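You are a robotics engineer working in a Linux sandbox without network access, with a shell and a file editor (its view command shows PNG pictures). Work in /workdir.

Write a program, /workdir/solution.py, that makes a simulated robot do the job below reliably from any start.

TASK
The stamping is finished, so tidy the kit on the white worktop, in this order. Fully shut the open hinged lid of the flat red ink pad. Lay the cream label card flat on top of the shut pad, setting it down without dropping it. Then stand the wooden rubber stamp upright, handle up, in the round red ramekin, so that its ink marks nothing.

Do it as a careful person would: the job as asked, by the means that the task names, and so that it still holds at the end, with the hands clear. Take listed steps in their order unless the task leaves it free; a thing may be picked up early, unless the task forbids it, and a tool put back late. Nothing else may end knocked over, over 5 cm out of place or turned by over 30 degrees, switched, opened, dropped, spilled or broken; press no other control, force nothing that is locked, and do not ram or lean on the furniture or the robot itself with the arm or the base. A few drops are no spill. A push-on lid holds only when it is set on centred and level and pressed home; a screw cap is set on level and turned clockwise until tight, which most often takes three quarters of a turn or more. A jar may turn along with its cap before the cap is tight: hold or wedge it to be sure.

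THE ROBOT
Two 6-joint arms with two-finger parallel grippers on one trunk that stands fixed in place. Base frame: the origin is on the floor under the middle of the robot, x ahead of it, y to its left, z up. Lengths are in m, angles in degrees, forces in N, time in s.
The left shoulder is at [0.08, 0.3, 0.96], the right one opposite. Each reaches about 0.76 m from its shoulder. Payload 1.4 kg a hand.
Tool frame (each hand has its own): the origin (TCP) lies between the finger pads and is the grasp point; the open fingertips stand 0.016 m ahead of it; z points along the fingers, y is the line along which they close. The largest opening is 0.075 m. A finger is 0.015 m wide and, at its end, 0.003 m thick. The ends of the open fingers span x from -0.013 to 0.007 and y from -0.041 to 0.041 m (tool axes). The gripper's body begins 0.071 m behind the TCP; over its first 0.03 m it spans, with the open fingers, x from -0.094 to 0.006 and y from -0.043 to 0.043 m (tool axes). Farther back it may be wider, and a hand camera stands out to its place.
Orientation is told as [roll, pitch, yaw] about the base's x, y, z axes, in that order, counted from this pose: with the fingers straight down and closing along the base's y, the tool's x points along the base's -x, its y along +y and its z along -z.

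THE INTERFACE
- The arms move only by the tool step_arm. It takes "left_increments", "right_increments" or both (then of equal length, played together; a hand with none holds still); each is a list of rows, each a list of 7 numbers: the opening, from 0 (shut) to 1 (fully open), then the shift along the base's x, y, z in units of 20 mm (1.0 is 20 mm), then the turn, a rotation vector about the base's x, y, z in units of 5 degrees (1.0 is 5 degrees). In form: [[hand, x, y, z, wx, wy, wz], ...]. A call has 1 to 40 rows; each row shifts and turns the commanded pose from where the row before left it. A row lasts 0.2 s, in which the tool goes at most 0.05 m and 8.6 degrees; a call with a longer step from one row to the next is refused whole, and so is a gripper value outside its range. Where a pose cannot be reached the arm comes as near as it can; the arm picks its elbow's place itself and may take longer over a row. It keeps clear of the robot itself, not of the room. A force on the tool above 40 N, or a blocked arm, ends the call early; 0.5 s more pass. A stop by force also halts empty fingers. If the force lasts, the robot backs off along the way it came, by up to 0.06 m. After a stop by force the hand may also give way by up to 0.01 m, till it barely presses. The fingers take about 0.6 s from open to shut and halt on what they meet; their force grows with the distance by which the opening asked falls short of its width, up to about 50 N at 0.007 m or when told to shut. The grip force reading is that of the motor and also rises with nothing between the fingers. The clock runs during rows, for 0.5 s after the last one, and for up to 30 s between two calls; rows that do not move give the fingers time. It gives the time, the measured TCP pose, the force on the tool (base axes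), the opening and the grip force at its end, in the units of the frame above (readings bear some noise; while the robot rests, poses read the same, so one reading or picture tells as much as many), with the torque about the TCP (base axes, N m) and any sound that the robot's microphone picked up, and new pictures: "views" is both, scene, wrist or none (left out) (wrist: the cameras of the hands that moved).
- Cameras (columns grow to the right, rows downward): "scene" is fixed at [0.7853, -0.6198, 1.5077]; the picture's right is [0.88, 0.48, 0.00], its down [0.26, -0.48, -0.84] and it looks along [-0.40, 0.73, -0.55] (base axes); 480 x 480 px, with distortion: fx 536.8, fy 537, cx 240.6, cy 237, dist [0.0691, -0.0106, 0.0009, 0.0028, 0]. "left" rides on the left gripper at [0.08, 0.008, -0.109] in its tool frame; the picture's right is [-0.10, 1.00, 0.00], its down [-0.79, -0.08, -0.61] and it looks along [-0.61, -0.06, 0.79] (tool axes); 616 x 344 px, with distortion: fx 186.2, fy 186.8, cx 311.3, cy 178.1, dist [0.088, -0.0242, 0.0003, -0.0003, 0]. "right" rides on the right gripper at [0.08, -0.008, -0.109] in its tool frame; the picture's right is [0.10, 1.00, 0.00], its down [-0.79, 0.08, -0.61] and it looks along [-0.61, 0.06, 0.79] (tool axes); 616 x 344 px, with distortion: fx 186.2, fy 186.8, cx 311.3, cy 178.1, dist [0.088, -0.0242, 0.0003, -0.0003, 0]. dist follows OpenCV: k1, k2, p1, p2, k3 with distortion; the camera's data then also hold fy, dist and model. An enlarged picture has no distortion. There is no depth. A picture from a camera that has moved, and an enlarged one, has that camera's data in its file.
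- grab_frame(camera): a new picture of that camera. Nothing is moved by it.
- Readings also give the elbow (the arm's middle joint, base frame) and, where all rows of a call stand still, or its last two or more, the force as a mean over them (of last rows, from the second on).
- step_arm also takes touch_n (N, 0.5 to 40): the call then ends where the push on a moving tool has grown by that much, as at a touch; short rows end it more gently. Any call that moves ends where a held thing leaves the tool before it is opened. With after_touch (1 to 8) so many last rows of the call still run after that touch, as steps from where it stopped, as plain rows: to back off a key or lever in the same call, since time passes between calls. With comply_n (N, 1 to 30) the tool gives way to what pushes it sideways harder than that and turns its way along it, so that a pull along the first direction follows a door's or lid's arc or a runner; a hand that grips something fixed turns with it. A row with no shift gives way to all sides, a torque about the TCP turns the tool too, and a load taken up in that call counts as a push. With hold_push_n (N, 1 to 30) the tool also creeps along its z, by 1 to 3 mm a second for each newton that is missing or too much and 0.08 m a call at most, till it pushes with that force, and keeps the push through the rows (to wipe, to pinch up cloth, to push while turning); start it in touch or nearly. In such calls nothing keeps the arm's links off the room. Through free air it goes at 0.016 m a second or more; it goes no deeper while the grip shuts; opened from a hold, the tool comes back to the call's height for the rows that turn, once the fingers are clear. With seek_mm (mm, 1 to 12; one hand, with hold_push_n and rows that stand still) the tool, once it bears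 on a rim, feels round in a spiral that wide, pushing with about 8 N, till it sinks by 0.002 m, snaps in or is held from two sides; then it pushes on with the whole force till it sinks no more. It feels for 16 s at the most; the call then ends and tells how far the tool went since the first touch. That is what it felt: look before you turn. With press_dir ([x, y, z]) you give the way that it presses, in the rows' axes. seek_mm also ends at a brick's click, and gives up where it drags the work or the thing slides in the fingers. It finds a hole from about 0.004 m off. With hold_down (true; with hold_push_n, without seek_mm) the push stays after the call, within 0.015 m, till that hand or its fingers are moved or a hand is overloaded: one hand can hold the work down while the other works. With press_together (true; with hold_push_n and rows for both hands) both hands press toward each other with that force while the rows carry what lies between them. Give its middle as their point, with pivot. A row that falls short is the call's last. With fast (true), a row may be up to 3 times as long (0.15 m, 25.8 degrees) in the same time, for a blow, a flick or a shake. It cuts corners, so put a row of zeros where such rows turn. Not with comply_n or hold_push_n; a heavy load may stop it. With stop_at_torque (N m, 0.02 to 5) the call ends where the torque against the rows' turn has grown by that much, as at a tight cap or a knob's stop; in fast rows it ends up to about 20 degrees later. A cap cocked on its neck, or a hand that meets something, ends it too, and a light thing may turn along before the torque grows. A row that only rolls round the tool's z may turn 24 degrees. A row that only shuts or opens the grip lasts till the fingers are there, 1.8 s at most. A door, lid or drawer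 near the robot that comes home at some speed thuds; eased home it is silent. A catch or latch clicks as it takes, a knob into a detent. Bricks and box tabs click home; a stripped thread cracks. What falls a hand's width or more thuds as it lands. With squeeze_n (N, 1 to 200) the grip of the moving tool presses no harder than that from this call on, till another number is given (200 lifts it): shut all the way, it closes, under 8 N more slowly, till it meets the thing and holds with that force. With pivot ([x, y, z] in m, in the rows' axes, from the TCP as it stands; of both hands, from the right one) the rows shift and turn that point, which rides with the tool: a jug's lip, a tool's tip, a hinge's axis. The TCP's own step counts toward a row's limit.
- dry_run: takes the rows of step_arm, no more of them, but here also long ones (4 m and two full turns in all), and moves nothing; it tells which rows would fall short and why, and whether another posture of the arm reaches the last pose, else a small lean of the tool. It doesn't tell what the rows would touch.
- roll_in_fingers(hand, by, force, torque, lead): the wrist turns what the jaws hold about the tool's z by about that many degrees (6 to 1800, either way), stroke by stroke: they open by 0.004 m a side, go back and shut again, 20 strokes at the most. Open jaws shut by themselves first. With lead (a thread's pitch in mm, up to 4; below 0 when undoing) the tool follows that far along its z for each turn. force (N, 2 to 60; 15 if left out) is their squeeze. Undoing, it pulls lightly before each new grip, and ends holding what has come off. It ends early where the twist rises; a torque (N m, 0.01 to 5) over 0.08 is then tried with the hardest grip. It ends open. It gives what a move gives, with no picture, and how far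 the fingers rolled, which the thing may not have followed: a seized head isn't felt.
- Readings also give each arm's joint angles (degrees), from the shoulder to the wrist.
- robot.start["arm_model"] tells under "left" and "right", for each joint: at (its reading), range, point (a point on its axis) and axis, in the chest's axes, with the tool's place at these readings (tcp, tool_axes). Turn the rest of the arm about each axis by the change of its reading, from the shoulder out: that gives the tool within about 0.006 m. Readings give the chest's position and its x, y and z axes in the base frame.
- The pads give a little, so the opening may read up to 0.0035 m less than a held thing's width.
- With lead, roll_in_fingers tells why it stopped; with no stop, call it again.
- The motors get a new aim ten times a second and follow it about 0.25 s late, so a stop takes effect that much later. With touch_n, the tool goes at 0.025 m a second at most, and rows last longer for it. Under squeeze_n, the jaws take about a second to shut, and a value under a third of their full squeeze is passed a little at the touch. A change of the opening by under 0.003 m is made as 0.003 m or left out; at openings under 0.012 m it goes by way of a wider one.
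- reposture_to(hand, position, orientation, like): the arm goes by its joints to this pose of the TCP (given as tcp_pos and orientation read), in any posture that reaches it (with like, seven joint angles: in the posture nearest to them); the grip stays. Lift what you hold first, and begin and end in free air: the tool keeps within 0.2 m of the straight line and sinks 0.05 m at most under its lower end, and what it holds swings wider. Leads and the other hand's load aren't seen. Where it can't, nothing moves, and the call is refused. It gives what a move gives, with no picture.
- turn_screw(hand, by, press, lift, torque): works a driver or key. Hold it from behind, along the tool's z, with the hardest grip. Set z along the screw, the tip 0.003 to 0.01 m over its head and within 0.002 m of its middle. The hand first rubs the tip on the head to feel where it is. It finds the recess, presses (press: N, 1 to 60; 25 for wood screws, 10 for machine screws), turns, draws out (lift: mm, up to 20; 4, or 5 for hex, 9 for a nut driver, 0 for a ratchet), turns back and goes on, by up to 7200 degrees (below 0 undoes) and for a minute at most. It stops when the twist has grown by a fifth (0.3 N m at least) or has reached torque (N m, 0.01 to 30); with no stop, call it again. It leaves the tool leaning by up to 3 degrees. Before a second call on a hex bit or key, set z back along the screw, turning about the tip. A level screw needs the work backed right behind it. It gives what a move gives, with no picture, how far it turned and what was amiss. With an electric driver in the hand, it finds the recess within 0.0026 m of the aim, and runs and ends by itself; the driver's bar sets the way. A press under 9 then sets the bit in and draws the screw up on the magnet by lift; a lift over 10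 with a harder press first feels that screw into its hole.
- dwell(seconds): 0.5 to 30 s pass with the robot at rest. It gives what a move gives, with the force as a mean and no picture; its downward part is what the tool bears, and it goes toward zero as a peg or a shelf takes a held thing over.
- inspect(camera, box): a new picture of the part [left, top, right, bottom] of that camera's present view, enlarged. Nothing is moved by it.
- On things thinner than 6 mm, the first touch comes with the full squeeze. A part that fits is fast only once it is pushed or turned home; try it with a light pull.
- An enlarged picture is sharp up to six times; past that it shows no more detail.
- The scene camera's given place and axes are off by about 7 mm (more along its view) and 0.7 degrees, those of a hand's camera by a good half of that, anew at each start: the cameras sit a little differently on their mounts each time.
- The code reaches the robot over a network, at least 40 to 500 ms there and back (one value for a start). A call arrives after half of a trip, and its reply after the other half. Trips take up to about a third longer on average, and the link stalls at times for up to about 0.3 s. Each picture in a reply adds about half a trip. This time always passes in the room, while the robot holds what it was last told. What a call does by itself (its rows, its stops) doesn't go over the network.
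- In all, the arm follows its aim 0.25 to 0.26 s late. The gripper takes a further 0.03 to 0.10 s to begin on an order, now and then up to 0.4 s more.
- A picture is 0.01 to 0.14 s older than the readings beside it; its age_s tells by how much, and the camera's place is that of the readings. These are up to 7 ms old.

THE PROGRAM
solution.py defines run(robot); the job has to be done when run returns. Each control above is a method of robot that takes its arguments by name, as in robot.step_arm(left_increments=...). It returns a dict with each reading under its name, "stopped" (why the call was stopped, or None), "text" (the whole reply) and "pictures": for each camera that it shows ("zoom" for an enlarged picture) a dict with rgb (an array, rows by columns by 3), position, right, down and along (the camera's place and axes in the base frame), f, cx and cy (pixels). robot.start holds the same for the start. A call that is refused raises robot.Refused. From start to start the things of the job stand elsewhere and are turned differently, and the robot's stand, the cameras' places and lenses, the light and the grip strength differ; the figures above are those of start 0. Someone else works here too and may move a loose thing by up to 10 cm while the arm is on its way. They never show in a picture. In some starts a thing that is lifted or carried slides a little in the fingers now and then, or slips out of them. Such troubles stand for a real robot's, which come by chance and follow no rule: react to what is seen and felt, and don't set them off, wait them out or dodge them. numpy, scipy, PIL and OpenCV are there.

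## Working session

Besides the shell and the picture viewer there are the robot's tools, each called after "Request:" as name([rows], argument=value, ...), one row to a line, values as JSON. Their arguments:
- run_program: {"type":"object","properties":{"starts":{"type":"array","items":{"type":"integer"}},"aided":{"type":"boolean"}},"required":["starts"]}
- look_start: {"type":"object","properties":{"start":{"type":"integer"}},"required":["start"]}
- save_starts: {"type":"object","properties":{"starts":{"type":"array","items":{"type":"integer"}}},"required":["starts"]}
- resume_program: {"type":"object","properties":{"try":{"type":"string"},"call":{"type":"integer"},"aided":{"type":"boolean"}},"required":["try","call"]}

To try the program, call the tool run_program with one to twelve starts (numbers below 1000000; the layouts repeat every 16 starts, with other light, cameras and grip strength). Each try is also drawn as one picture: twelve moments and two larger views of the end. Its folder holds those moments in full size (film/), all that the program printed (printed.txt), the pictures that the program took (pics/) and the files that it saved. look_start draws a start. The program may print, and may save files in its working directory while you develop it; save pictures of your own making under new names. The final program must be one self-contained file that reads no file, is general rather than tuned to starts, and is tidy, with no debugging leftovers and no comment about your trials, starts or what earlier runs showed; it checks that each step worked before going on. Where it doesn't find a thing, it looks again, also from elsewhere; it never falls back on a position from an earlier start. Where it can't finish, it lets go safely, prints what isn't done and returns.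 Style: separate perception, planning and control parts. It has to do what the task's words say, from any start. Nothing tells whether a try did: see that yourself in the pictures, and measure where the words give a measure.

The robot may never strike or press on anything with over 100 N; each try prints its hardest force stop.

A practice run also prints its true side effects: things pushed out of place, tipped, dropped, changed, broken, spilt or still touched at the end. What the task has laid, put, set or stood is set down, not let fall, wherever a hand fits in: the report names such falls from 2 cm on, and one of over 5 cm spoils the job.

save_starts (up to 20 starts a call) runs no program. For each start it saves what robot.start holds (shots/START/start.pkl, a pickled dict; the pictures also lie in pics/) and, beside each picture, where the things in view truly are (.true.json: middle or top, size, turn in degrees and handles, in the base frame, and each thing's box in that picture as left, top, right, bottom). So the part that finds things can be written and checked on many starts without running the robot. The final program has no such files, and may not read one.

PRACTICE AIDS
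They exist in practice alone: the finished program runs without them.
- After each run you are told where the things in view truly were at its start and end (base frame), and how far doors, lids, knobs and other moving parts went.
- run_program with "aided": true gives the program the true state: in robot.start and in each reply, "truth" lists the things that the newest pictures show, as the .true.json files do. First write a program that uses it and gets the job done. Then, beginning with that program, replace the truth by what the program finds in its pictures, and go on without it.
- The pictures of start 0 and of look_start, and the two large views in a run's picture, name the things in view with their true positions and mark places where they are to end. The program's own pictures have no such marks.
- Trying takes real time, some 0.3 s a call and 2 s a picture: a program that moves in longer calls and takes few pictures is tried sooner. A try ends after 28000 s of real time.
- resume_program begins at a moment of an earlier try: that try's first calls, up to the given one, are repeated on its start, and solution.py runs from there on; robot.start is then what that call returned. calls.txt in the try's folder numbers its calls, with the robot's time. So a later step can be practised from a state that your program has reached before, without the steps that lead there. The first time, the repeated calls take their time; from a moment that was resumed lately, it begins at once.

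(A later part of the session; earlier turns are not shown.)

```bash
cd /workdir; cat src/50_job.py
```

```text
# ======================================================================================
# The job
# ======================================================================================

ATTEMPTS = 4
PRESS_FORCES = (3, 6, 9, 12, 16, 20, 25, 30)
DRAG_FORCE = 5
STAMP_SQUEEZE = 30
LEAST_WIDTH = {"card": 0.0002, "stamp": 0.012}


class Job:
    def __init__(self, robot):
        self.eyes = Eyes(robot)
        self.belief = self.eyes.belief
        self.arms = {side: Arm(robot, self.belief, side) for side in SIDES}
        self.arm = self.arms["left"]
        self.taken_from, self.drag_force = None, DRAG_FORCE
        self.alarms, self.unseen = Counter(), set()

    @property
    def idle_side(self):
        return SIDES[self.arm.side == "left"]

    @property
    def load(self):
        return next((name for name in BULK if self.belief.holder(name)), None)

    def use(self, side):
        """Hand the work to one arm; the other withdraws to where it watches."""
        if side != self.arm.side:
            self.withdraw()
            self.arm = self.arms[side]
        return self.arm

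    def withdraw(self):
        self.arm.travel(WATCH_POSES[self.arm.side], FULL_OPENING)

    def stand_back(self):
        """Put down what is held and withdraw."""
        with suppress(Interrupted):
            if self.load:
                self.let_go()
            self.withdraw()

    def persist(self, step, done, tries, complaint):
        """Repeat a step till it has had its effect; get clear after a stop and look anew at a dead end."""
        dead_ends = 0
        for _ in range(tries):
            if done():
                return
            try:
                step()
            except Interrupted as reason:
                print(f"A move was stopped: {reason}")
                self.get_clear()
            except Failed as reason:
                dead_ends += 1
                if dead_ends > 2:
                    raise
                print(f"Looking anew: {reason}")
                self.stand_back()
                self.survey()
        if not done():
            raise Failed(complaint)

    def get_clear(self):
        with suppress(Interrupted):
            self.arm.lift_off(0.02)
        if self.load:
            self.still_holds()

    # ---- looking

    def survey(self):
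        """Raise the hands and look until everything has been found."""
        for arm in self.arms.values():
            if arm.tip[2] < 0.08:
                arm.glide(shifted(arm.pose, (-0.025, 0, 0.09 - arm.tip[2])), step=0.03)
        for side, arm in self.arms.items():
            arm.travel(WATCH_POSES[side], FULL_OPENING)
            self.eyes.measure_fingers(side)
        everything = (*THINGS, "edge")
        for camera in ("scene", *SIDES):
            self.eyes.look(camera, everything)
        for count, (side, pose) in enumerate(LOOKOUTS, 1):
            self.use(side).travel(pose, FULL_OPENING)
            self.eyes.measure_fingers(side)
            self.eyes.look(side, everything)
            self.eyes.forget(self.eyes.moved)
            self.eyes.moved.clear()
            missing = [name for name in everything if not self.eyes.sure_of(name)]
            if count >= 2 and not missing:
                return
        if not all(name in self.belief.things for name in missing):
            raise Failed("could not find: " + ", ".join(missing))

    def overview(self):
        """Refresh where everything stands, with the cameras that are not at work."""
        middle = np.mean([self.belief.place(name) for name in THINGS], axis=0)
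        self.eyes.look("scene", doubted=THINGS)
        self.eyes.zoom(self.idle_side, middle, doubted=THINGS, half_width=0.2)

    def glance(self, *names, witnesses=1):
        """Look with the working hand, then with the other cameras till enough have seen each thing.

        Returns the things that none saw. A thing seen in its place is not sought by the next camera;
        one seen elsewhere takes a witness more.
        """
        place, seen = np.mean([self.belief.place(name) for name in names], axis=0), Counter()
        self.eyes.moved.clear()
        for camera in (self.arm.side, "scene", self.idle_side):
            seen.update(self.eyes.zoom(camera, place, [n for n in names if not seen[n] or n in self.eyes.moved]))
            if all(seen[name] >= max(1, witnesses + (name in self.eyes.moved)) for name in names):
                break
        return [name for name in names if not seen[name]]

    def find(self, *names, witnesses=1):
        """Look at things until they are seen at rest, if need be from elsewhere and all over the worktop."""
        misses = 0
        for _ in range(len(LOOKOUTS) + ATTEMPTS):
            missing = self.glance(*names, witnesses=witnesses)
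            if not missing:
                if not self.eyes.moved & set(names):
                    return
                self.arm.wait(1)
                witnesses = 0
                continue
            if misses == len(LOOKOUTS):
                break
            if misses:
                self.eyes.forget(missing)
            if self.load:
                self.arm.glide(shifted(self.arm.pose, UP * 0.02 - level(self.arm.pose[:3, :3]) * 0.01))
            else:
                side, pose = LOOKOUTS[misses]
                self.use(side).travel(pose, FULL_OPENING)
            self.eyes.look(self.arm.side, missing)
            misses += 1
        raise Failed("lost sight of the " + " and the ".join(names))

    def still_there(self, name, leeway=0.008):
        """A last look before touching a thing. One that no camera sees from here is doubted only once."""
        before, alarms = self.belief.pose(name), self.alarms[name]
        if self.glance(name):
            self.unseen ^= {name}
            return name not in self.unseen
        gone = self.belief.has_left(name, before, leeway + 0.002 * alarms, 8 + alarms)
        self.alarms[name] += gone
        self.unseen.discard(name)
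        return not gone

    def approach(self, names, plan, hover, opening):
        """Plan, take the hand to the plan's hover pose and look; gives no posture if things were elsewhere."""
        self.overview()
        posture = plan()
        goal = hover(posture.axes)
        self.use(posture.side).travel(goal, opening)
        before = [self.belief.pose(name) for name in names]
        self.find(*names)
        if any(self.belief.has_left(name, pose, 0.015, 10) for name, pose in zip(names, before)):
            return None
        if self.arm.side != posture.side or gap_between(self.arm.pose, goal)[0] > 0.025:
            self.use(posture.side).travel(goal, opening)
        return posture.axes

    # ---- carrying

    def take(self, name, grip=None):
        """Note that the fingers have shut on a thing, as it stood or in the given grip; tells whether they did."""
        self.taken_from = self.belief.place(name) * (1, 1, 0)
        if grip is None:
            self.belief.hand_over(name, self.arm.side)
        else:
            self.belief.expect(name, self.arm.pose @ grip, holder=self.arm.side)
        return self.still_holds()

    def still_holds(self):
        """Tell by the fingers' width whether the load is there; if it is not, find where it lies."""
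        name, arm = self.load, self.arm
        if arm.width > LEAST_WIDTH[name]:
            return True
        pose = self.belief.pose(name)
        print(f"The {name} is not in the fingers.")
        self.belief.expect(name, standing((*pose[:2, 3], 0), yaw_of(pose)))
        arm.grip(0.045, squeeze_n=200)
        arm.glide(shifted(arm.pose, -arm.pose[:3, 2] * 0.045), shifted(arm.pose, UP * 0.04 - arm.pose[:3, 2] * 0.06))
        self.find(name)
        return False

    def bring(self, target, start):
        """Carry the load to above its target and look; gives the pose to put it down with, unless things changed."""
        belief, name = self.belief, self.load
        _, goal, way = best_put(Space(belief, self.arm.side), name, belief.grip(name), start)
        if way is None:
            raise Failed(f"the hand has not the reach and the room to bring the {name} to the {target}")
        self.arm.glide(way[0], step=0.008)
        self.arm.glide(way[1])
        if not self.still_holds():
            return None
        before = belief.pose(target)
        self.find(target)
        return None if belief.has_left(target, before, 0.015, 10) else goal

    def let_go(self):
        """Put the load back down where it was taken from."""
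        belief, arm, name = self.belief, self.arm, self.load
        axes, grip = arm.pose[:3, :3], belief.grip(name)
        if name == "card":
            down, sunk, opening = card_lay(axes, grip, self.taken_from + AHEAD * 0.03)
        else:
            down = sunk = stamp_set(axes, grip, self.taken_from)
            opening = 0.055
        arm.glide(*Space(belief, arm.side).way_with(name, grip, arm.pose, down) or [arm.pose])
        arm.settle(down, step=0.006)
        belief.expect(name, belief.pose(name))
        arm.grip(opening, rows=8, toward=sunk, squeeze_n=200)
        away = shifted(sunk, -level(axes) * 0.04)
        arm.glide(away, shifted(away, UP * HOVER), step=0.008)

    # ---- step 1: the lid

    def pad_is_shut(self):
        return self.belief.things["pad"].angle == 0

    def shut_pad(self):
        self.persist(lambda: self.tip_lid() if self.belief.angle("pad") > 20 else self.press_lid(),
                     self.pad_is_shut, 3 * ATTEMPTS, "the lid does not stay shut")

    def tip_lid(self):
        """Push the lid from behind until it falls."""
        belief = self.belief
        axes = self.approach(["pad"], lambda: plan_lid_sweep(belief), lambda axes: lid_sweep(belief, axes)[0], 0)
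        if axes is None:
            return
        _, over, ready, *arc = lid_sweep(belief, axes)
        for pose in (over, ready):
            self.arm.glide(pose)
            if not self.still_there("pad"):
                break
        else:
            self.arm.brush(*arc, step=0.008)
            belief.expect("pad", belief.pose("pad"), 4)
        self.arm.glide(shifted(self.arm.aimed, UP * 0.035), step=0.035)
        self.find("pad")

    def press_lid(self):
        """Press the lid harder and harder until its catch clicks, and see that it is then down."""
        belief = self.belief
        axes = self.approach(["pad"], lambda: plan_lid_press(belief),
                             lambda axes: touching(lid_catch(belief) + UP * HOVER, axes), 0)
        if axes is None or belief.angle("pad") > 20:
            return
        arm, forces = self.arm, list(PRESS_FORCES)
        pose = touching(lid_catch(belief) - UP * 0.001, axes)
        arm.settle(shifted(pose, UP * 0.006), tolerance=0.0025)
        if self.still_there("pad", 0.011):
            with suppress(Interrupted):
                while forces and not arm.clicked and arm.pose[2, 3] > pose[2, 3] - 0.013:
                    arm.press(pose, forces.pop(0))
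        arm.lift_off(HOVER)
        belief.expect("pad", belief.pose("pad"), 1)
        self.find("pad")
        if arm.clicked and belief.angle("pad") < 5 or not forces and belief.angle("pad") < 1.8:
            belief.expect("pad", belief.pose("pad"), 0)
        arm.clicked = False

    # ---- step 2: the card

    def card_is_laid(self, leeway=CARD_LEEWAY):
        offset = card_off_centre(self.belief)
        return offset is not None and (abs(offset) < leeway).all()

    def lay_card(self):
        nudges = []

        def step():
            if self.load:
                self.put_card(self.arm.pose)
            elif card_off_centre(self.belief) is not None:
                nudges.append(self.nudge_card())
            elif card_can_be_pinched(self.belief):
                self.pinch_card()
            else:
                self.drag_card()

        self.persist(step, lambda: self.card_is_laid(CARD_LEEWAY + 0.003 * len(nudges)),
                     6 * ATTEMPTS, "the card does not come to lie on the pad")

    def drag_card(self):
        """Slide the card under the shut fingertips toward the worktop's edge."""
        belief = self.belief
        axes = self.approach(["card"], lambda: plan_card_drag(belief),
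                             lambda axes: touching(card_touch(belief) + UP * HOVER, axes), 0)
        if axes is None:
            return
        arm, start, route, gone = self.arm, belief.place("card"), card_drag(belief), np.zeros(3)
        arm.settle(touching(card_touch(belief) + UP * 0.005, axes), tolerance=0.0025)
        arm.press(touching(card_touch(belief), axes), self.drag_force)
        for shift in route if self.still_there("card") else []:
            gone += arm.slide(shift - gone, self.drag_force)
        arm.lift_off(HOVER)
        belief.expect("card", shifted(belief.pose("card"), 0.9 * gone))
        self.find("card")
        if np.linalg.norm(belief.place("card") - start) < 0.6 * np.linalg.norm(gone) - 0.003:
            self.drag_force = min(self.drag_force + 2, 2 * DRAG_FORCE)

    def pinch_card(self):
        """Take the card by its overhang."""
        belief = self.belief
        axes = self.approach(
            ["card"], lambda: plan_card_pinch(belief),
            lambda axes: shifted(card_pinch(belief, axes)[0], UP * 0.07 - level(axes) * STAND_OFF), PINCH_OPENING)
        if axes is None or not card_can_be_pinched(belief):
            return
        pinch, grip, _ = card_pinch(belief, axes)
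        drawn_in = card_drawn_in(belief, pinch)
        self.arm.settle(shifted(pinch, -level(axes) * STAND_OFF), tolerance=0.005)
        self.arm.settle(shifted(pinch, -level(axes) * 0.008), step=0.008, tolerance=0.0025)
        self.arm.settle(pinch, step=0.004)
        self.arm.grip(0, rows=8)
        if self.take("card", grip):
            self.put_card(drawn_in)

    def put_card(self, start):
        """Set the card's far end on the lid, lower its near end on the opening finger and draw that away."""
        belief, arm = self.belief, self.arm
        goal = self.bring("pad", start)
        if goal is None:
            return
        belief.unsettle("card")
        for camera in ("scene", self.idle_side):
            self.eyes.zoom(camera, belief.place("card"), ["card"], half_width=0.1)
        lay, sunk, opening = card_lay(goal[:3, :3], belief.grip("card"), lid_top(belief))
        arm.settle(shifted(lay, UP * 0.007), step=0.008, tolerance=0.002)
        if not (self.still_holds() and self.still_there("pad")):
            return
        arm.brush(shifted(lay, UP * 0.001), step=0.003)
        card = frame(righting(belief.pose("card"))) @ belief.pose("card")
        belief.expect("card", standing(lid_top(belief), yaw_of(card)))
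        arm.grip(opening, rows=10, toward=sunk)
        arm.brush(*card_release(belief, sunk, opening), step=0.005)
        self.find("card", "pad", witnesses=2)

    def nudge_card(self):
        """Push a card that juts out over the lid's rim back onto it."""
        belief = self.belief
        axes = self.approach(["card", "pad"], lambda: plan_card_nudge(belief),
                             lambda axes: shifted(card_nudge(belief, axes)[0], UP * HOVER), 0)
        if axes is None or card_off_centre(belief) is None or self.card_is_laid():
            return
        start, end = card_nudge(belief, axes)
        self.arm.settle(start, step=0.01)
        self.arm.brush(end, step=0.003)
        self.arm.glide(start, shifted(start, UP * HOVER), step=0.01)
        belief.expect("card", shifted(belief.pose("card"), 0.6 * (end - start)[:3, 3]))
        self.find("card", "pad", witnesses=2)

    # ---- step 3: the stamp

    def stamp_is_home(self):
        stamp = self.belief.pose("stamp")
        offset = stamp[:3, 3] - ramekin_floor(self.belief)
        return not self.load and np.linalg.norm(offset) < 0.016 and tilt_of(stamp) < 10

    def stand_stamp(self):
        self.persist(lambda: self.put_stamp() if self.load else self.grasp_stamp(),
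                     self.stamp_is_home, 4 * ATTEMPTS, "the stamp does not come to stand in the ramekin")

    def grasp_stamp(self):
        """Take the stamp by its knob."""
        belief = self.belief

        def short_of(axes, distance):
            return shifted(stamp_grasp(belief, axes), -axes[:, 2] * distance)

        axes = self.approach(["stamp"], lambda: plan_stamp_grasp(belief),
                             lambda axes: short_of(axes, 0.065), FULL_OPENING)
        if axes is None:
            return
        self.arm.settle(short_of(axes, 0.012), step=0.01, tolerance=0.003)
        if not self.still_there("stamp"):
            self.arm.glide(short_of(axes, 0.065))
            return
        self.arm.settle(short_of(axes, 0), step=0.006)
        self.arm.grip(0.04)
        self.arm.grip(0, rows=4, squeeze_n=STAMP_SQUEEZE)
        self.take("stamp")

    def put_stamp(self):
        """Centre the stamp by sight just above the ramekin's rim, lower it straight by stages and let go."""
        belief, arm = self.belief, self.arm
        goal = self.bring("ramekin", arm.pose)
        if goal is None:
            return

        def above(height):
            return frame(goal[:3, :3], ramekin_floor(belief) + UP * height - goal[:3, :3] @ belief.grip("stamp")[:3, 3])

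        def in_line(leeway, witnesses=1):
            if not self.still_holds():
                return False
            self.glance("stamp", "ramekin", witnesses=witnesses)
            offset = belief.place("stamp") - belief.place("ramekin")
            return np.linalg.norm(offset[:2]) < leeway and tilt_of(belief.pose("stamp")) < 7

        arm.settle(above(0.056), step=0.008, tolerance=0.003)
        if not in_line(0.012, witnesses=3):
            return
        for height, leeway in ((0.046, 0.004), (0.028, 0.007), (0.008, 0.009)):
            arm.settle(above(height), step=0.006, tolerance=0.002)
            if not in_line(leeway):
                return
        arm.brush(shifted(arm.aimed, -UP * 0.01), step=0.003)
        belief.expect("stamp", standing((*belief.place("stamp")[:2], RAMEKIN_FLOOR), yaw_of(belief.pose("stamp"))))
        arm.grip(0.055, rows=4, squeeze_n=200)
        arm.glide(stamp_released(arm.pose), step=0.01)
        self.find("stamp", "ramekin", witnesses=3)

    # ---- the end

    def review(self):
        """Withdraw and look at the result; redo what has not held."""
        for _ in range(ATTEMPTS):
            self.withdraw()
            self.overview()
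            self.find("pad", "card")
            self.find("stamp", "ramekin")
            if self.card_is_laid(CARD_LEEWAY + 0.006) and self.stamp_is_home():
                return self.withdraw()
            self.lay_card()
            self.stand_stamp()
        raise Failed("the things do not stay where they were put")


def run(robot):
    job = Job(robot)
    steps = [("find the things", job.survey), ("shut the ink pad", job.shut_pad),
             ("lay the card on the pad", job.lay_card), ("stand the stamp in the ramekin", job.stand_stamp),
             ("see that it all holds", job.review)]
    for done, (_, step) in enumerate(steps):
        try:
            step()
        except Exception as reason:
            print(f"Not done: {'; '.join(words for words, _ in steps[done:])} ({reason}).")
            return job.stand_back()
    print("Done: the pad is shut, the card lies on it and the stamp stands in the ramekin.")
```

```bash
cd /workdir; cat src/30_planning.py
```

```text
# ======================================================================================
# Planning: room and reach
# ======================================================================================

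class Failed(Exception):
    """A step of the job cannot be done."""


class Interrupted(Exception):
    """A move was stopped before its end."""


@dataclass
class Solid:
    """An obstacle: a box, with its upright edges rounded outward by a radius."""
    pose: np.ndarray
    low: tuple
    high: tuple
    radius: float = 0.0

    def distance(self, points):
        local = apply(inverse(self.pose), points)
        beyond = np.maximum(np.subtract(self.low, local), local - self.high)
        flat = (np.linalg.norm(np.maximum(beyond[:, :2], 0), axis=1)
                + np.minimum(beyond[:, :2].max(1), 0) - self.radius)
        sides = np.c_[flat, beyond[:, 2]]
        return np.linalg.norm(np.maximum(sides, 0), axis=1) + np.minimum(sides.max(1), 0)


# Along a finger: z, its least x and its thickness.
FINGER_SECTIONS = [(0.0167, -0.006, 0.003), (0.010, -0.011, 0.004), (0.003, -0.016, 0.005), (-0.007, -0.024, 0.008),
                   (-0.021, -0.037, 0.015), (-0.033, -0.055, 0.024), (-0.042, -0.082, 0.029), (-0.056, -0.095, 0.028),
                   (-0.072, -0.095, 0.025)]
# The gripper's body, its motor and the camera on its bracket: x, y, z and radius.
HAND_BALLS = np.array(
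    [(x, y, z, 0.008) for x in (-0.086, -0.058, -0.03, -0.002) for y in (-0.035, 0, 0.035) for z in (-0.079, -0.095)]
    + [(-0.044, 0, z, 0.036) for z in (-0.125, -0.15)]
    + [(x, 0, -0.123, 0.01) for x in (0.005, 0.03, 0.055)] + [(0.085, 0, -0.12, 0.019)])
# For each load: the opening that holds it and the clearance that it is carried with.
CARRYING = {"card": (0.001, 0.012), "stamp": (0.03, 0.02)}


@lru_cache
def hand_balls(opening, tips):
    fingers = [(x, sense * (opening / 2 + y), z, 0) for z, least, thickness in FINGER_SECTIONS if tips or z < 0
               for x in np.linspace(least, 0.006, 3 - int(least / 0.03)) for y in (0, thickness) for sense in (-1, 1)]
    return np.vstack([fingers, HAND_BALLS])


FINGERTIPS = hand_balls(0, True)[hand_balls(0, True)[:, 2] > -0.01, :3]
BULK = {"card": np.array([(x, y, 0) for x in np.linspace(-1, 1, 5) for y in (-1, 0, 1)]) * [*CARD_HALF, 0],
        "stamp": np.vstack([box((*-STAMP_HALF, 0), (*STAMP_HALF, 0.017)), lathe((KNOB_RADIUS, 0.066), count=8)])}


def between(a, b, share):
    """The pose that lies this share of the straight way from a to b."""
    turn = rotation_vector(b[:3, :3] @ a[:3, :3].T)
    return frame(rotation(turn * share) @ a[:3, :3], a[:3, 3] + share * (b[:3, 3] - a[:3, 3]))


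def tip_at(point, axes):
    """The tool's pose with the fingertips at a point."""
    return frame(axes, point - axes @ TIP)


def touching(point, axes):
    """The tool's pose with the lowest part of the shut fingertips at a point."""
    tips = FINGERTIPS @ axes.T
    lowest = tips[:, 2].min()
    return frame(axes, point - (*tips[tips[:, 2] < lowest + 0.001, :2].mean(0), lowest))


def lid_solid(belief):
    return Solid(belief.pose("pad") @ lid_frame(belief.angle("pad")),
                 (-PAD_HALF[0], -LID_LENGTH, 0), (PAD_HALF[0], 0, LID_THICKNESS))


class Space:
    """What an arm can reach and how much room it has there."""

    def __init__(self, belief, side, ignored=()):
        self.belief, self.side, self.arm = belief, side, belief.arms[side]
        self.solids = [solid for name in ("edge", "pad", "lid", "ramekin", "stamp", "other hand")
                       if name not in ignored for solid in self.solids_of(name)]

    def solids_of(self, name):
        belief = self.belief
        if name == "other hand":
            return [Solid(WATCH_POSES[SIDES[self.side == "left"]], (-0.05, 0, -0.22), (0.06, 0, 0.02), 0.05)]
        if name == "edge":
            edge = belief.pose("edge") if "edge" in belief.things else standing((0.32, 0, 0), 0)
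            return [Solid(edge, (0, -2, -1), (2, 2, 0)), Solid(edge, (FREE_DEPTH, -2, 0), (2, 2, 0.035))]
        thing = "pad" if name == "lid" else name
        if thing not in belief.things or belief.holder(thing):
            return []
        pose = belief.pose(thing)
        if name == "pad":
            return [Solid(pose, (*-PAD_HALF, 0), (*PAD_HALF, 0.014))]
        if name == "lid":
            return [lid_solid(belief)]
        if name == "ramekin":
            return [Solid(pose, (0, 0, 0), (0, 0, RAMEKIN_HEIGHT), RAMEKIN_RADIUS)]
        return [Solid(pose, (*-STAMP_HALF, 0), (*STAMP_HALF, 0.02)),
                Solid(pose, (0, 0, 0), (0, 0, KNOB_HEIGHT + KNOB_RADIUS), KNOB_RADIUS)]

    def distance(self, points):
        return np.min([solid.distance(points) for solid in self.solids], axis=0)

    def joints(self, pose):
        return self.arm.joints(self.belief.reading_for(self.side, pose))

    def room(self, pose, joints, opening, tips=True):
        """Clearance as a share of what is wanted: little at the fingertips, more farther up."""
        balls = hand_balls(opening, tips)
        _, _, elbow, knuckle, wrist, _ = self.arm.chain(joints)[1] - UP * NOMINAL_WORKTOP
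        points = np.vstack([apply(pose, balls[:, :3]), wrist, np.linspace(knuckle, elbow, 4)])
        radii = np.r_[balls[:, 3], np.full(5, 0.042)]
        wanted = np.r_[np.clip(0.2 * (TIP[2] - balls[:, 2]), 0.008, 0.025), np.full(5, 0.03)]
        return ((self.distance(points) - radii) / wanted).min()

    def ease(self, poses, opening, tips=True):
        """Up to 2 for poses with plenty of reach and room; far below 0 where either is lacking."""
        reach, room = 1.0, 1.0
        for pose in poses:
            joints = self.joints(pose)
            reach = min(reach, (self.arm.margin(joints) - 3) / 20)
            if reach < 0:
                return -np.inf
            room = min(room, self.room(pose, joints, opening, tips))
            if room < 0.25:
                return -np.inf
        return reach + room

    def way(self, goal, opening):
        """Joint waypoints that take the empty hand to a pose, lifting it as far as the way needs."""
        start, end = self.arm.joints(self.belief.readings[self.side]), self.joints(goal)

        def room(waypoints):
            steps = [a + (b - a) * share for a, b in zip([start, *waypoints], waypoints)
                     for share in np.linspace(0, 1, int(abs(b - a).max() / 2.5) + 2)[1:]]
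            return min(self.room(self.belief.hand(self.side, self.arm.pose(q)), q, opening) for q in steps)

        wanted, best = min(1.5, 0.9 * room([start]), 0.9 * self.room(goal, end, opening)), (-np.inf, None)
        for lift in (0, 6, 12, 20, 30):
            raised = np.array([0, -lift, 0, 0, 0, 0])
            waypoints = [start + raised, end + raised, end] if lift else [end]
            best = max(best, (room(waypoints), waypoints), key=lambda way: way[0])
            if best[0] >= wanted:
                break
        return best[1]

    def way_with(self, load, grip, start, goal):
        """The lowest poses above start and goal between which a held thing can be carried, or None."""
        bulk, (opening, clearance) = apply(grip, BULK[load]), CARRYING[load]
        for height in np.arange(0.031, 0.125, 0.0125):
            ends = [shifted(pose, UP * (height - apply(pose, bulk)[:, 2].min())) for pose in (start, goal)]
            way = [between(*ends, share) for share in np.linspace(0, 1, 11)]
            if (self.distance(np.vstack([apply(pose, bulk) for pose in way])).min() > clearance
                    and self.ease(way, opening) > 0.6):
                return ends
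        return None


# ======================================================================================
# Planning: the moves of the job
# ======================================================================================

HOVER = 0.05
DRAG_REACH = 0.61
PINCH_LEAN, PINCH_OPENING = 70, 0.071
STAND_OFF = 0.038  # how far short of the pinch the lower finger sinks past the card's overhang
LAY_LEANS = (55, 62, 70)
CARD_INSIDE = 0.008
CARD_LEEWAY = np.array([0.02, 0.022])

# Poses from which a hand looks over the worktop: side, place, azimuth, lean, roll.
WATCH_POSES = {"left": frame(tool_axes(-8, 45), (0.31, 0.31, 0.27)),
               "right": frame(tool_axes(30, 47), (0.30, -0.20, 0.27))}
LOOKOUTS = [(side, frame(tool_axes(*posture), place)) for side, place, posture in [
    ("left", (0.34, 0.27, 0.21), (-10, 33, 0)),
    ("left", (0.46, 0.14, 0.19), (-25, 45, -85)),
    ("left", (0.47, 0.26, 0.19), (-5, 45, 70)),
    ("right", (0.33, -0.04, 0.19), (45, 38, 0)),
    ("right", (0.43, 0.02, 0.18), (42, 52, 70)),
    ("left", (0.52, 0.20, 0.17), (-15, 50, 0)),
]]


@dataclass
class Posture:
    side: str
    axes: np.ndarray


def postures(belief, place, leans, rolls=(0,), swings=(0, -25, 25, -50, 50)):
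    """Ways to point either hand at a place, each with how far it departs from the plainest."""
    for side, lean, roll, swing in product(SIDES, leans, rolls, swings):
        azimuth = bearing(place - belief.arms[side].foot) + swing
        yield Posture(side, tool_axes(azimuth, lean, roll)), abs(swing) / 150 + abs(roll) / 300 + abs(lean - leans[0]) / 60


def best_of(rated, what):
    score, choice = max(rated, key=lambda pair: pair[0], default=(-np.inf, None))
    if score == -np.inf:
        raise Failed(f"no hand has the reach and the room to {what}")
    return choice


def spaces(belief, ignored=()):
    return {side: Space(belief, side, ignored) for side in SIDES}


# ---- the lid

def lid_sweep(belief, axes):
    """Poses that bring the fingertips over the open lid, down behind it and then along its arc.

    They go behind its middle, or round one of its ends if the hand then fits in much closer.
    """
    pad, angle, lid = belief.pose("pad"), belief.angle("pad"), lid_solid(belief)

    def behind(turn, along, gap):
        return tip_at(apply(pad @ lid_frame(turn), (along, 0.013 - LID_LENGTH, LID_THICKNESS + gap)), axes)

    spots = product((0, -0.038, 0.038), np.arange(0.012, 0.05, 0.003))
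    for along, gap in sorted(spots, key=lambda spot: 0.4 * abs(spot[0]) + spot[1]):
        ready = behind(angle, along, gap)
        if lid.distance(apply(ready, hand_balls(0, True)[:, :3])).min() > 0.009:
            break
    arc = [behind(turn, along, 0.002) for turn in np.linspace(angle, min(30, angle - 10), 6)]
    return [shifted(ready, UP * 0.04 - axes[:, 2] * 0.035), shifted(ready, UP * 0.022), ready, *arc]


def plan_lid_sweep(belief):
    whole, lidless = spaces(belief), spaces(belief, ("lid",))

    def rate(posture):
        poses = lid_sweep(belief, posture.axes)
        return min(whole[posture.side].ease(poses[:3], 0), lidless[posture.side].ease(poses[4::2], 0))

    choices = postures(belief, belief.place("pad"), (45, 35, 55, 62, 70), (0, -60, 60))
    return best_of(((rate(posture) - cost, posture) for posture, cost in choices), "push the lid")


def lid_catch(belief):
    """Where to press the lid home: near its free edge, above the tray."""
    return apply(belief.pose("pad") @ lid_frame(belief.angle("pad")), (0, 0.018 - LID_LENGTH, LID_THICKNESS))


def touches(belief, points, leans, rolls):
    """Rated postures in which the shut fingertips come down on the first point and slide through the others."""
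    space = spaces(belief)
    for posture, cost in postures(belief, np.mean(points, axis=0), leans, rolls):
        poses = [touching(point, posture.axes) for point in points]
        poses += [shifted(pose, UP * HOVER) for pose in (poses[0], poses[-1])]
        yield space[posture.side].ease(poses, 0, tips=False) - cost, posture


def plan_lid_press(belief):
    return best_of(touches(belief, [lid_catch(belief)], (40, 30, 50, 60), (0, -60, 60)), "press the lid")


# ---- the card on the worktop

def card_inside_edge(belief):
    """How far the card's middle lies within the worktop's front edge, and how far it juts out."""
    card = inverse(belief.pose("edge")) @ belief.pose("card")
    return card[0, 3], -apply(card, BULK["card"])[:, 0].min()


def card_can_be_pinched(belief):
    inside, overhang = card_inside_edge(belief)
    return inside < CARD_INSIDE + 0.003 + max(0, (overhang + inside - 0.033) / 2)


def card_touch(belief):
    """Where to press on the card: past its middle, so that the worktop bears the finger to the end, if in reach."""
    spot = belief.place("card") + AHEAD * 0.012 + UP * 0.001
    distance = min(np.linalg.norm((spot - arm.foot)[:2]) for arm in belief.arms.values())
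    return spot - AHEAD * np.clip(distance - DRAG_REACH, 0, 0.028)


def card_drag(belief):
    """As much of the card's route as the fingertips can cover before they creep off it."""
    route, left = [np.zeros(3)], 0.09 + 4 * (card_touch(belief) - belief.place("card"))[0]
    for goal in card_route(belief):
        leg = np.linalg.norm(goal - route[-1])
        if left > 0.005:
            route.append(route[-1] + (goal - route[-1]) * min(1, left / max(leg, 1e-6)))
        left -= leg
    return route[1:]


def plan_card_drag(belief):
    """The hand is not rolled, so that the ends of both pads bear on the card."""
    spots = [card_touch(belief) + shift for shift in (0, *card_drag(belief))]
    return best_of(touches(belief, spots, (40, 35, 30, 44, 47, 50), (0,)), "slide the card")


def card_route(belief):
    """Shifts, from where it lies, that slide the card to the front edge past the other things."""
    card, edge = belief.pose("card"), belief.pose("edge")
    outward = (CARD_INSIDE - card_inside_edge(belief)[0]) * edge[:3, 0]
    space, corners = Space(belief, "left", ("edge", "other hand")), apply(card, BULK["card"])
    cloth = SEARCH_AREA[belief.pink_votes >= 2][::3]

    def clearance(shift):
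        to_cloth = np.linalg.norm(corners[:, None] + shift - cloth, axis=2).min(initial=1) - 0.018
        return min(space.distance(corners + shift).min(), to_cloth, 0.02)

    def rate(route):
        gaps = [clearance(a + (b - a) * share) for a, b in zip([0 * outward, *route], route)
                for share in np.linspace(0, 1, 9)[1:]]
        length = np.linalg.norm(np.diff([0 * outward, *route], axis=0), axis=1).sum()
        return min(gaps) + np.mean(gaps) - 0.1 * length

    routes = [[outward]]
    for aside in np.outer([0.015, 0.03, 0.05, 0.075, 0.1, 0.13], [-1, 1]).ravel():
        routes += [[outward + aside * edge[:3, 1]], [aside * edge[:3, 1], outward + aside * edge[:3, 1]]]
    return max(routes if np.linalg.norm(outward) > 0.015 else routes[:1], key=rate)


def level(axes):
    """The level direction in which the fingers point."""
    return heading(bearing(axes[:, 2]))


def card_pinch(belief, axes):
    """The tool's pose to pinch the card's overhang, the card's pose in the shut fingers and its depth in them.

    The fingers slope, so the rising lower one lifts the card's near end while its far end stays down.
    """
    card, edge, forward = belief.pose("card"), belief.pose("edge"), level(axes)
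    inside, slope = card_inside_edge(belief)[0], np.radians(90 - PINCH_LEAN)
    near = (CARD_HALF / np.maximum(abs(forward @ card[:3, :2]), 1e-6)).min()
    far = (BULK["card"] @ card[:3, :3].T @ forward).max()
    skew = forward @ edge[:3, 0]
    depth = min(0.02, near - 0.012, near - (inside + 0.0045 + 0.006 * np.sqrt(1 - skew**2)) / skew)
    tip_height = (far + near - depth) * np.sin(slope)
    tip = card[:3, 3] + forward * (depth - near + tip_height * np.tan(slope)) + UP * tip_height
    lifted = rotation(np.cross(UP, forward) * (90 - PINCH_LEAN)) @ card[:3, :3]
    pose = tip_at(tip, axes)
    return pose, inverse(pose) @ frame(lifted, tip + axes[:, 2] * (near - depth)), depth


def card_drawn_in(belief, pinch):
    """The pinching tool's pose, moved over the worktop as far as the things there allow."""
    space = Space(belief, "left", ("edge", "other hand"))
    free = space.distance(apply(belief.pose("card"), BULK["card"])).min()
    return shifted(pinch, level(pinch[:3, :3]) * np.clip(free - 0.01, 0, 0.03))


def plan_card_pinch(belief):
    """A posture to pinch the card in, such that the same hand can carry it to the pad and lay it well."""
    space, rated = spaces(belief), []
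    for side, roll, azimuth in product(SIDES, (-90, 90), (0, -15, 15, -30, 30, -40, 40)):
        axes = tool_axes(azimuth, PINCH_LEAN, roll)
        pinch, grip, depth = card_pinch(belief, axes)
        taking = space[side].ease([pinch, shifted(pinch, -level(axes) * STAND_OFF)], PINCH_OPENING, tips=False)
        if depth > 0.009 and taking > 0:
            putting = best_put(space[side], "card", grip, pinch)[0]
            merit = min(taking, 1.4) + putting + min(depth / 0.018, 1) - abs(azimuth) / 100
            rated.append((merit, Posture(side, axes)))
    return best_of(rated, "carry the card to the pad")


# ---- the card on the pad

def card_lay(axes, grip, place):
    """Poses that lay the held card with its middle on a place, and the opening at the second.

    At the first the card's far end touches down. At the second the lower fingertip, and the card's
    near end with it, has sunk to just above the surface.
    """
    held = frame(axes) @ grip
    corners = apply(held, BULK["card"])
    foot, flatten = corners[corners[:, 2].argmin()], righting(held)
    origin = place - foot - flatten @ (held[:3, 3] - foot)
    sunk = origin + foot + flatten @ (axes @ TIP - foot) + UP * 0.007 - level(axes) * 0.003
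    downward = -axes[:, 1] * np.sign(axes[2, 1])
    opening = min(0.06, 2 * (sunk - origin - axes @ TIP) @ downward)
    return frame(axes, origin), tip_at(sunk - downward * opening / 2, axes), opening


def lid_top(belief):
    return belief.place("pad") + UP * PAD_HEIGHT


def card_release(belief, sunk, opening):
    """Poses that draw the lower finger from under the card, past the pad's rim, down and away."""
    back, pad = -level(sunk[:3, :3]), Solid(belief.pose("pad"), (*-PAD_HALF, -1), (*PAD_HALF, 1))
    tips = apply(sunk, hand_balls(opening, True)[:, :3])
    tips = tips[tips[:, 2] < PAD_HEIGHT + 0.015]
    way = next(way for way in np.arange(0.016, 0.2, 0.002) if pad.distance(tips + back * way).min() > 0.003)
    dipped = shifted(sunk, back * (way + 0.004) - UP * 0.014)
    return [shifted(sunk, back * way), dipped, shifted(dipped, back * 0.015),
            shifted(dipped, back * 0.02 + UP * HOVER)]


def card_puts(space, grip, start):
    """Axes to lay the held card with, rated by reach, room, steepness and how it lines up with the pad."""
    belief = space.belief
    roll = max((-90, 90), key=lambda roll: tool_axes(0, PINCH_LEAN, roll)[2, 1] * start[2, 1])
    for lean, askew in product(LAY_LEANS, (0, -6, 6, -12, 12, -20, 20, -30, 30, -45, 45, -65, 65, 90)):
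        held = frame(tool_axes(0, lean, roll)) @ grip
        aligned = yaw_of(belief.pose("pad")) - yaw_of(frame(righting(held)) @ held)
        lay, sunk, opening = card_lay(tool_axes(wrapped(aligned + askew, 180), lean, roll), grip, lid_top(belief))
        ease = space.ease([lay], 0, tips=False)
        if ease > 0:
            ease = min(ease, space.ease([sunk, *card_release(belief, sunk, opening)[1:]], opening, tips=False))
            yield min(ease, 1.7) - abs(askew) / 40 - (lean - LAY_LEANS[0]) / 30, lay


def card_off_centre(belief):
    """Where the card's middle lies along and across the lid, or None if it does not lie on it."""
    offset = apply(inverse(belief.pose("pad")), belief.place("card"))
    on_lid = offset[2] > 0.8 * PAD_HEIGHT and (abs(offset[:2]) < PAD_HALF).all()
    return offset[:2] if on_lid and not belief.holder("card") else None


def card_nudge(belief, axes):
    """Poses between which the shut fingertips push the card's jutting edge back over the lid."""
    pad, offset = belief.pose("pad"), card_off_centre(belief)
    axis = np.argmax(abs(offset) - CARD_LEEWAY)
    outward = pad[:3, axis] * np.sign(offset[axis])
    extent = (BULK["card"] @ belief.pose("card")[:3, :3].T @ outward).max()
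    near = (CARD_HALF / np.maximum(abs(outward @ belief.pose("card")[:3, :2]), 1e-6)).min()
    pose = touching(belief.place("card") - UP * 0.008, axes)
    tips = apply(pose, FINGERTIPS)
    front = ((tips[tips[:, 2] < PAD_HEIGHT + 0.002] - pad[:3, 3]) @ outward).min()
    ends = abs(offset[axis]) + extent + 0.008, max(PAD_HALF[axis] + 0.001, near)
    return [shifted(pose, outward * (end - front)) for end in ends]


def plan_card_nudge(belief):
    space = spaces(belief)

    def rate(posture):
        start, end = card_nudge(belief, posture.axes)
        return space[posture.side].ease([shifted(start, UP * HOVER), start, end], 0, tips=False)

    return best_of(((rate(posture) - cost, posture)
                    for posture, cost in postures(belief, belief.place("card"), (40, 30, 50, 60), (0, -60, 60))),
                   "push the card to the middle of the pad")


# ---- the stamp

def stamp_grasp(belief, axes):
    """The tool's pose with the knob between the pads, a little high so that it has room to sag."""
    knob = apply(belief.pose("stamp"), UP * KNOB_HEIGHT)
    return frame(axes, knob - UP * 0.004 * (knob[2] > 0.04))


def stamp_set(axes, grip, place):
    """The tool's pose, turned as little as need be from the axes, with the held stamp standing on a place."""
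    axes = righting(frame(axes) @ grip) @ axes
    return frame(axes, place - axes @ grip[:3, 3])


def ramekin_floor(belief):
    return belief.place("ramekin") + UP * RAMEKIN_FLOOR


def stamp_puts(space, grip, start):
    """Poses to stand the held stamp in the ramekin with, rated by reach and room."""
    floor = ramekin_floor(space.belief)
    axes = stamp_set(start[:3, :3], grip, floor)[:3, :3]
    for swing in (0, -25, 25, -50, 50):
        turn = bearing(floor - space.arm.foot) + swing - bearing(axes[:, 2])
        down = stamp_set(rotation(UP * turn) @ axes, grip, floor)
        yield space.ease([down, stamp_released(down)], 0.05, tips=False) - abs(swing) / 150, down


def stamp_released(pose):
    return shifted(pose, UP * 0.015 - pose[:3, 2] * 0.06)


def plan_stamp_grasp(belief):
    space, rated = spaces(belief, ("stamp",)), []
    for posture, cost in postures(belief, belief.place("stamp"), (45, 35, 55, 62)):
        grasp = stamp_grasp(belief, posture.axes)
        taking = space[posture.side].ease([grasp, shifted(grasp, -grasp[:3, 2] * 0.06)], FULL_OPENING)
        if taking > 0:
            putting = best_put(space[posture.side], "stamp", inverse(grasp) @ belief.pose("stamp"), grasp)[0]
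            rated.append((min(taking, putting) - cost, posture))
    return best_of(rated, "move the stamp into the ramekin")


# ---- carrying

def best_put(space, load, grip, start):
    """The rating of the best pose to put a held thing down with, that pose and the way to it."""
    puts = (card_puts if load == "card" else stamp_puts)(space, grip, start)
    for rating, goal in sorted(puts, key=lambda put: -put[0])[:6]:
        way = space.way_with(load, grip, start, goal) if rating > -np.inf else None
        if way:
            return rating, goal, way
    return -np.inf, None, None
```

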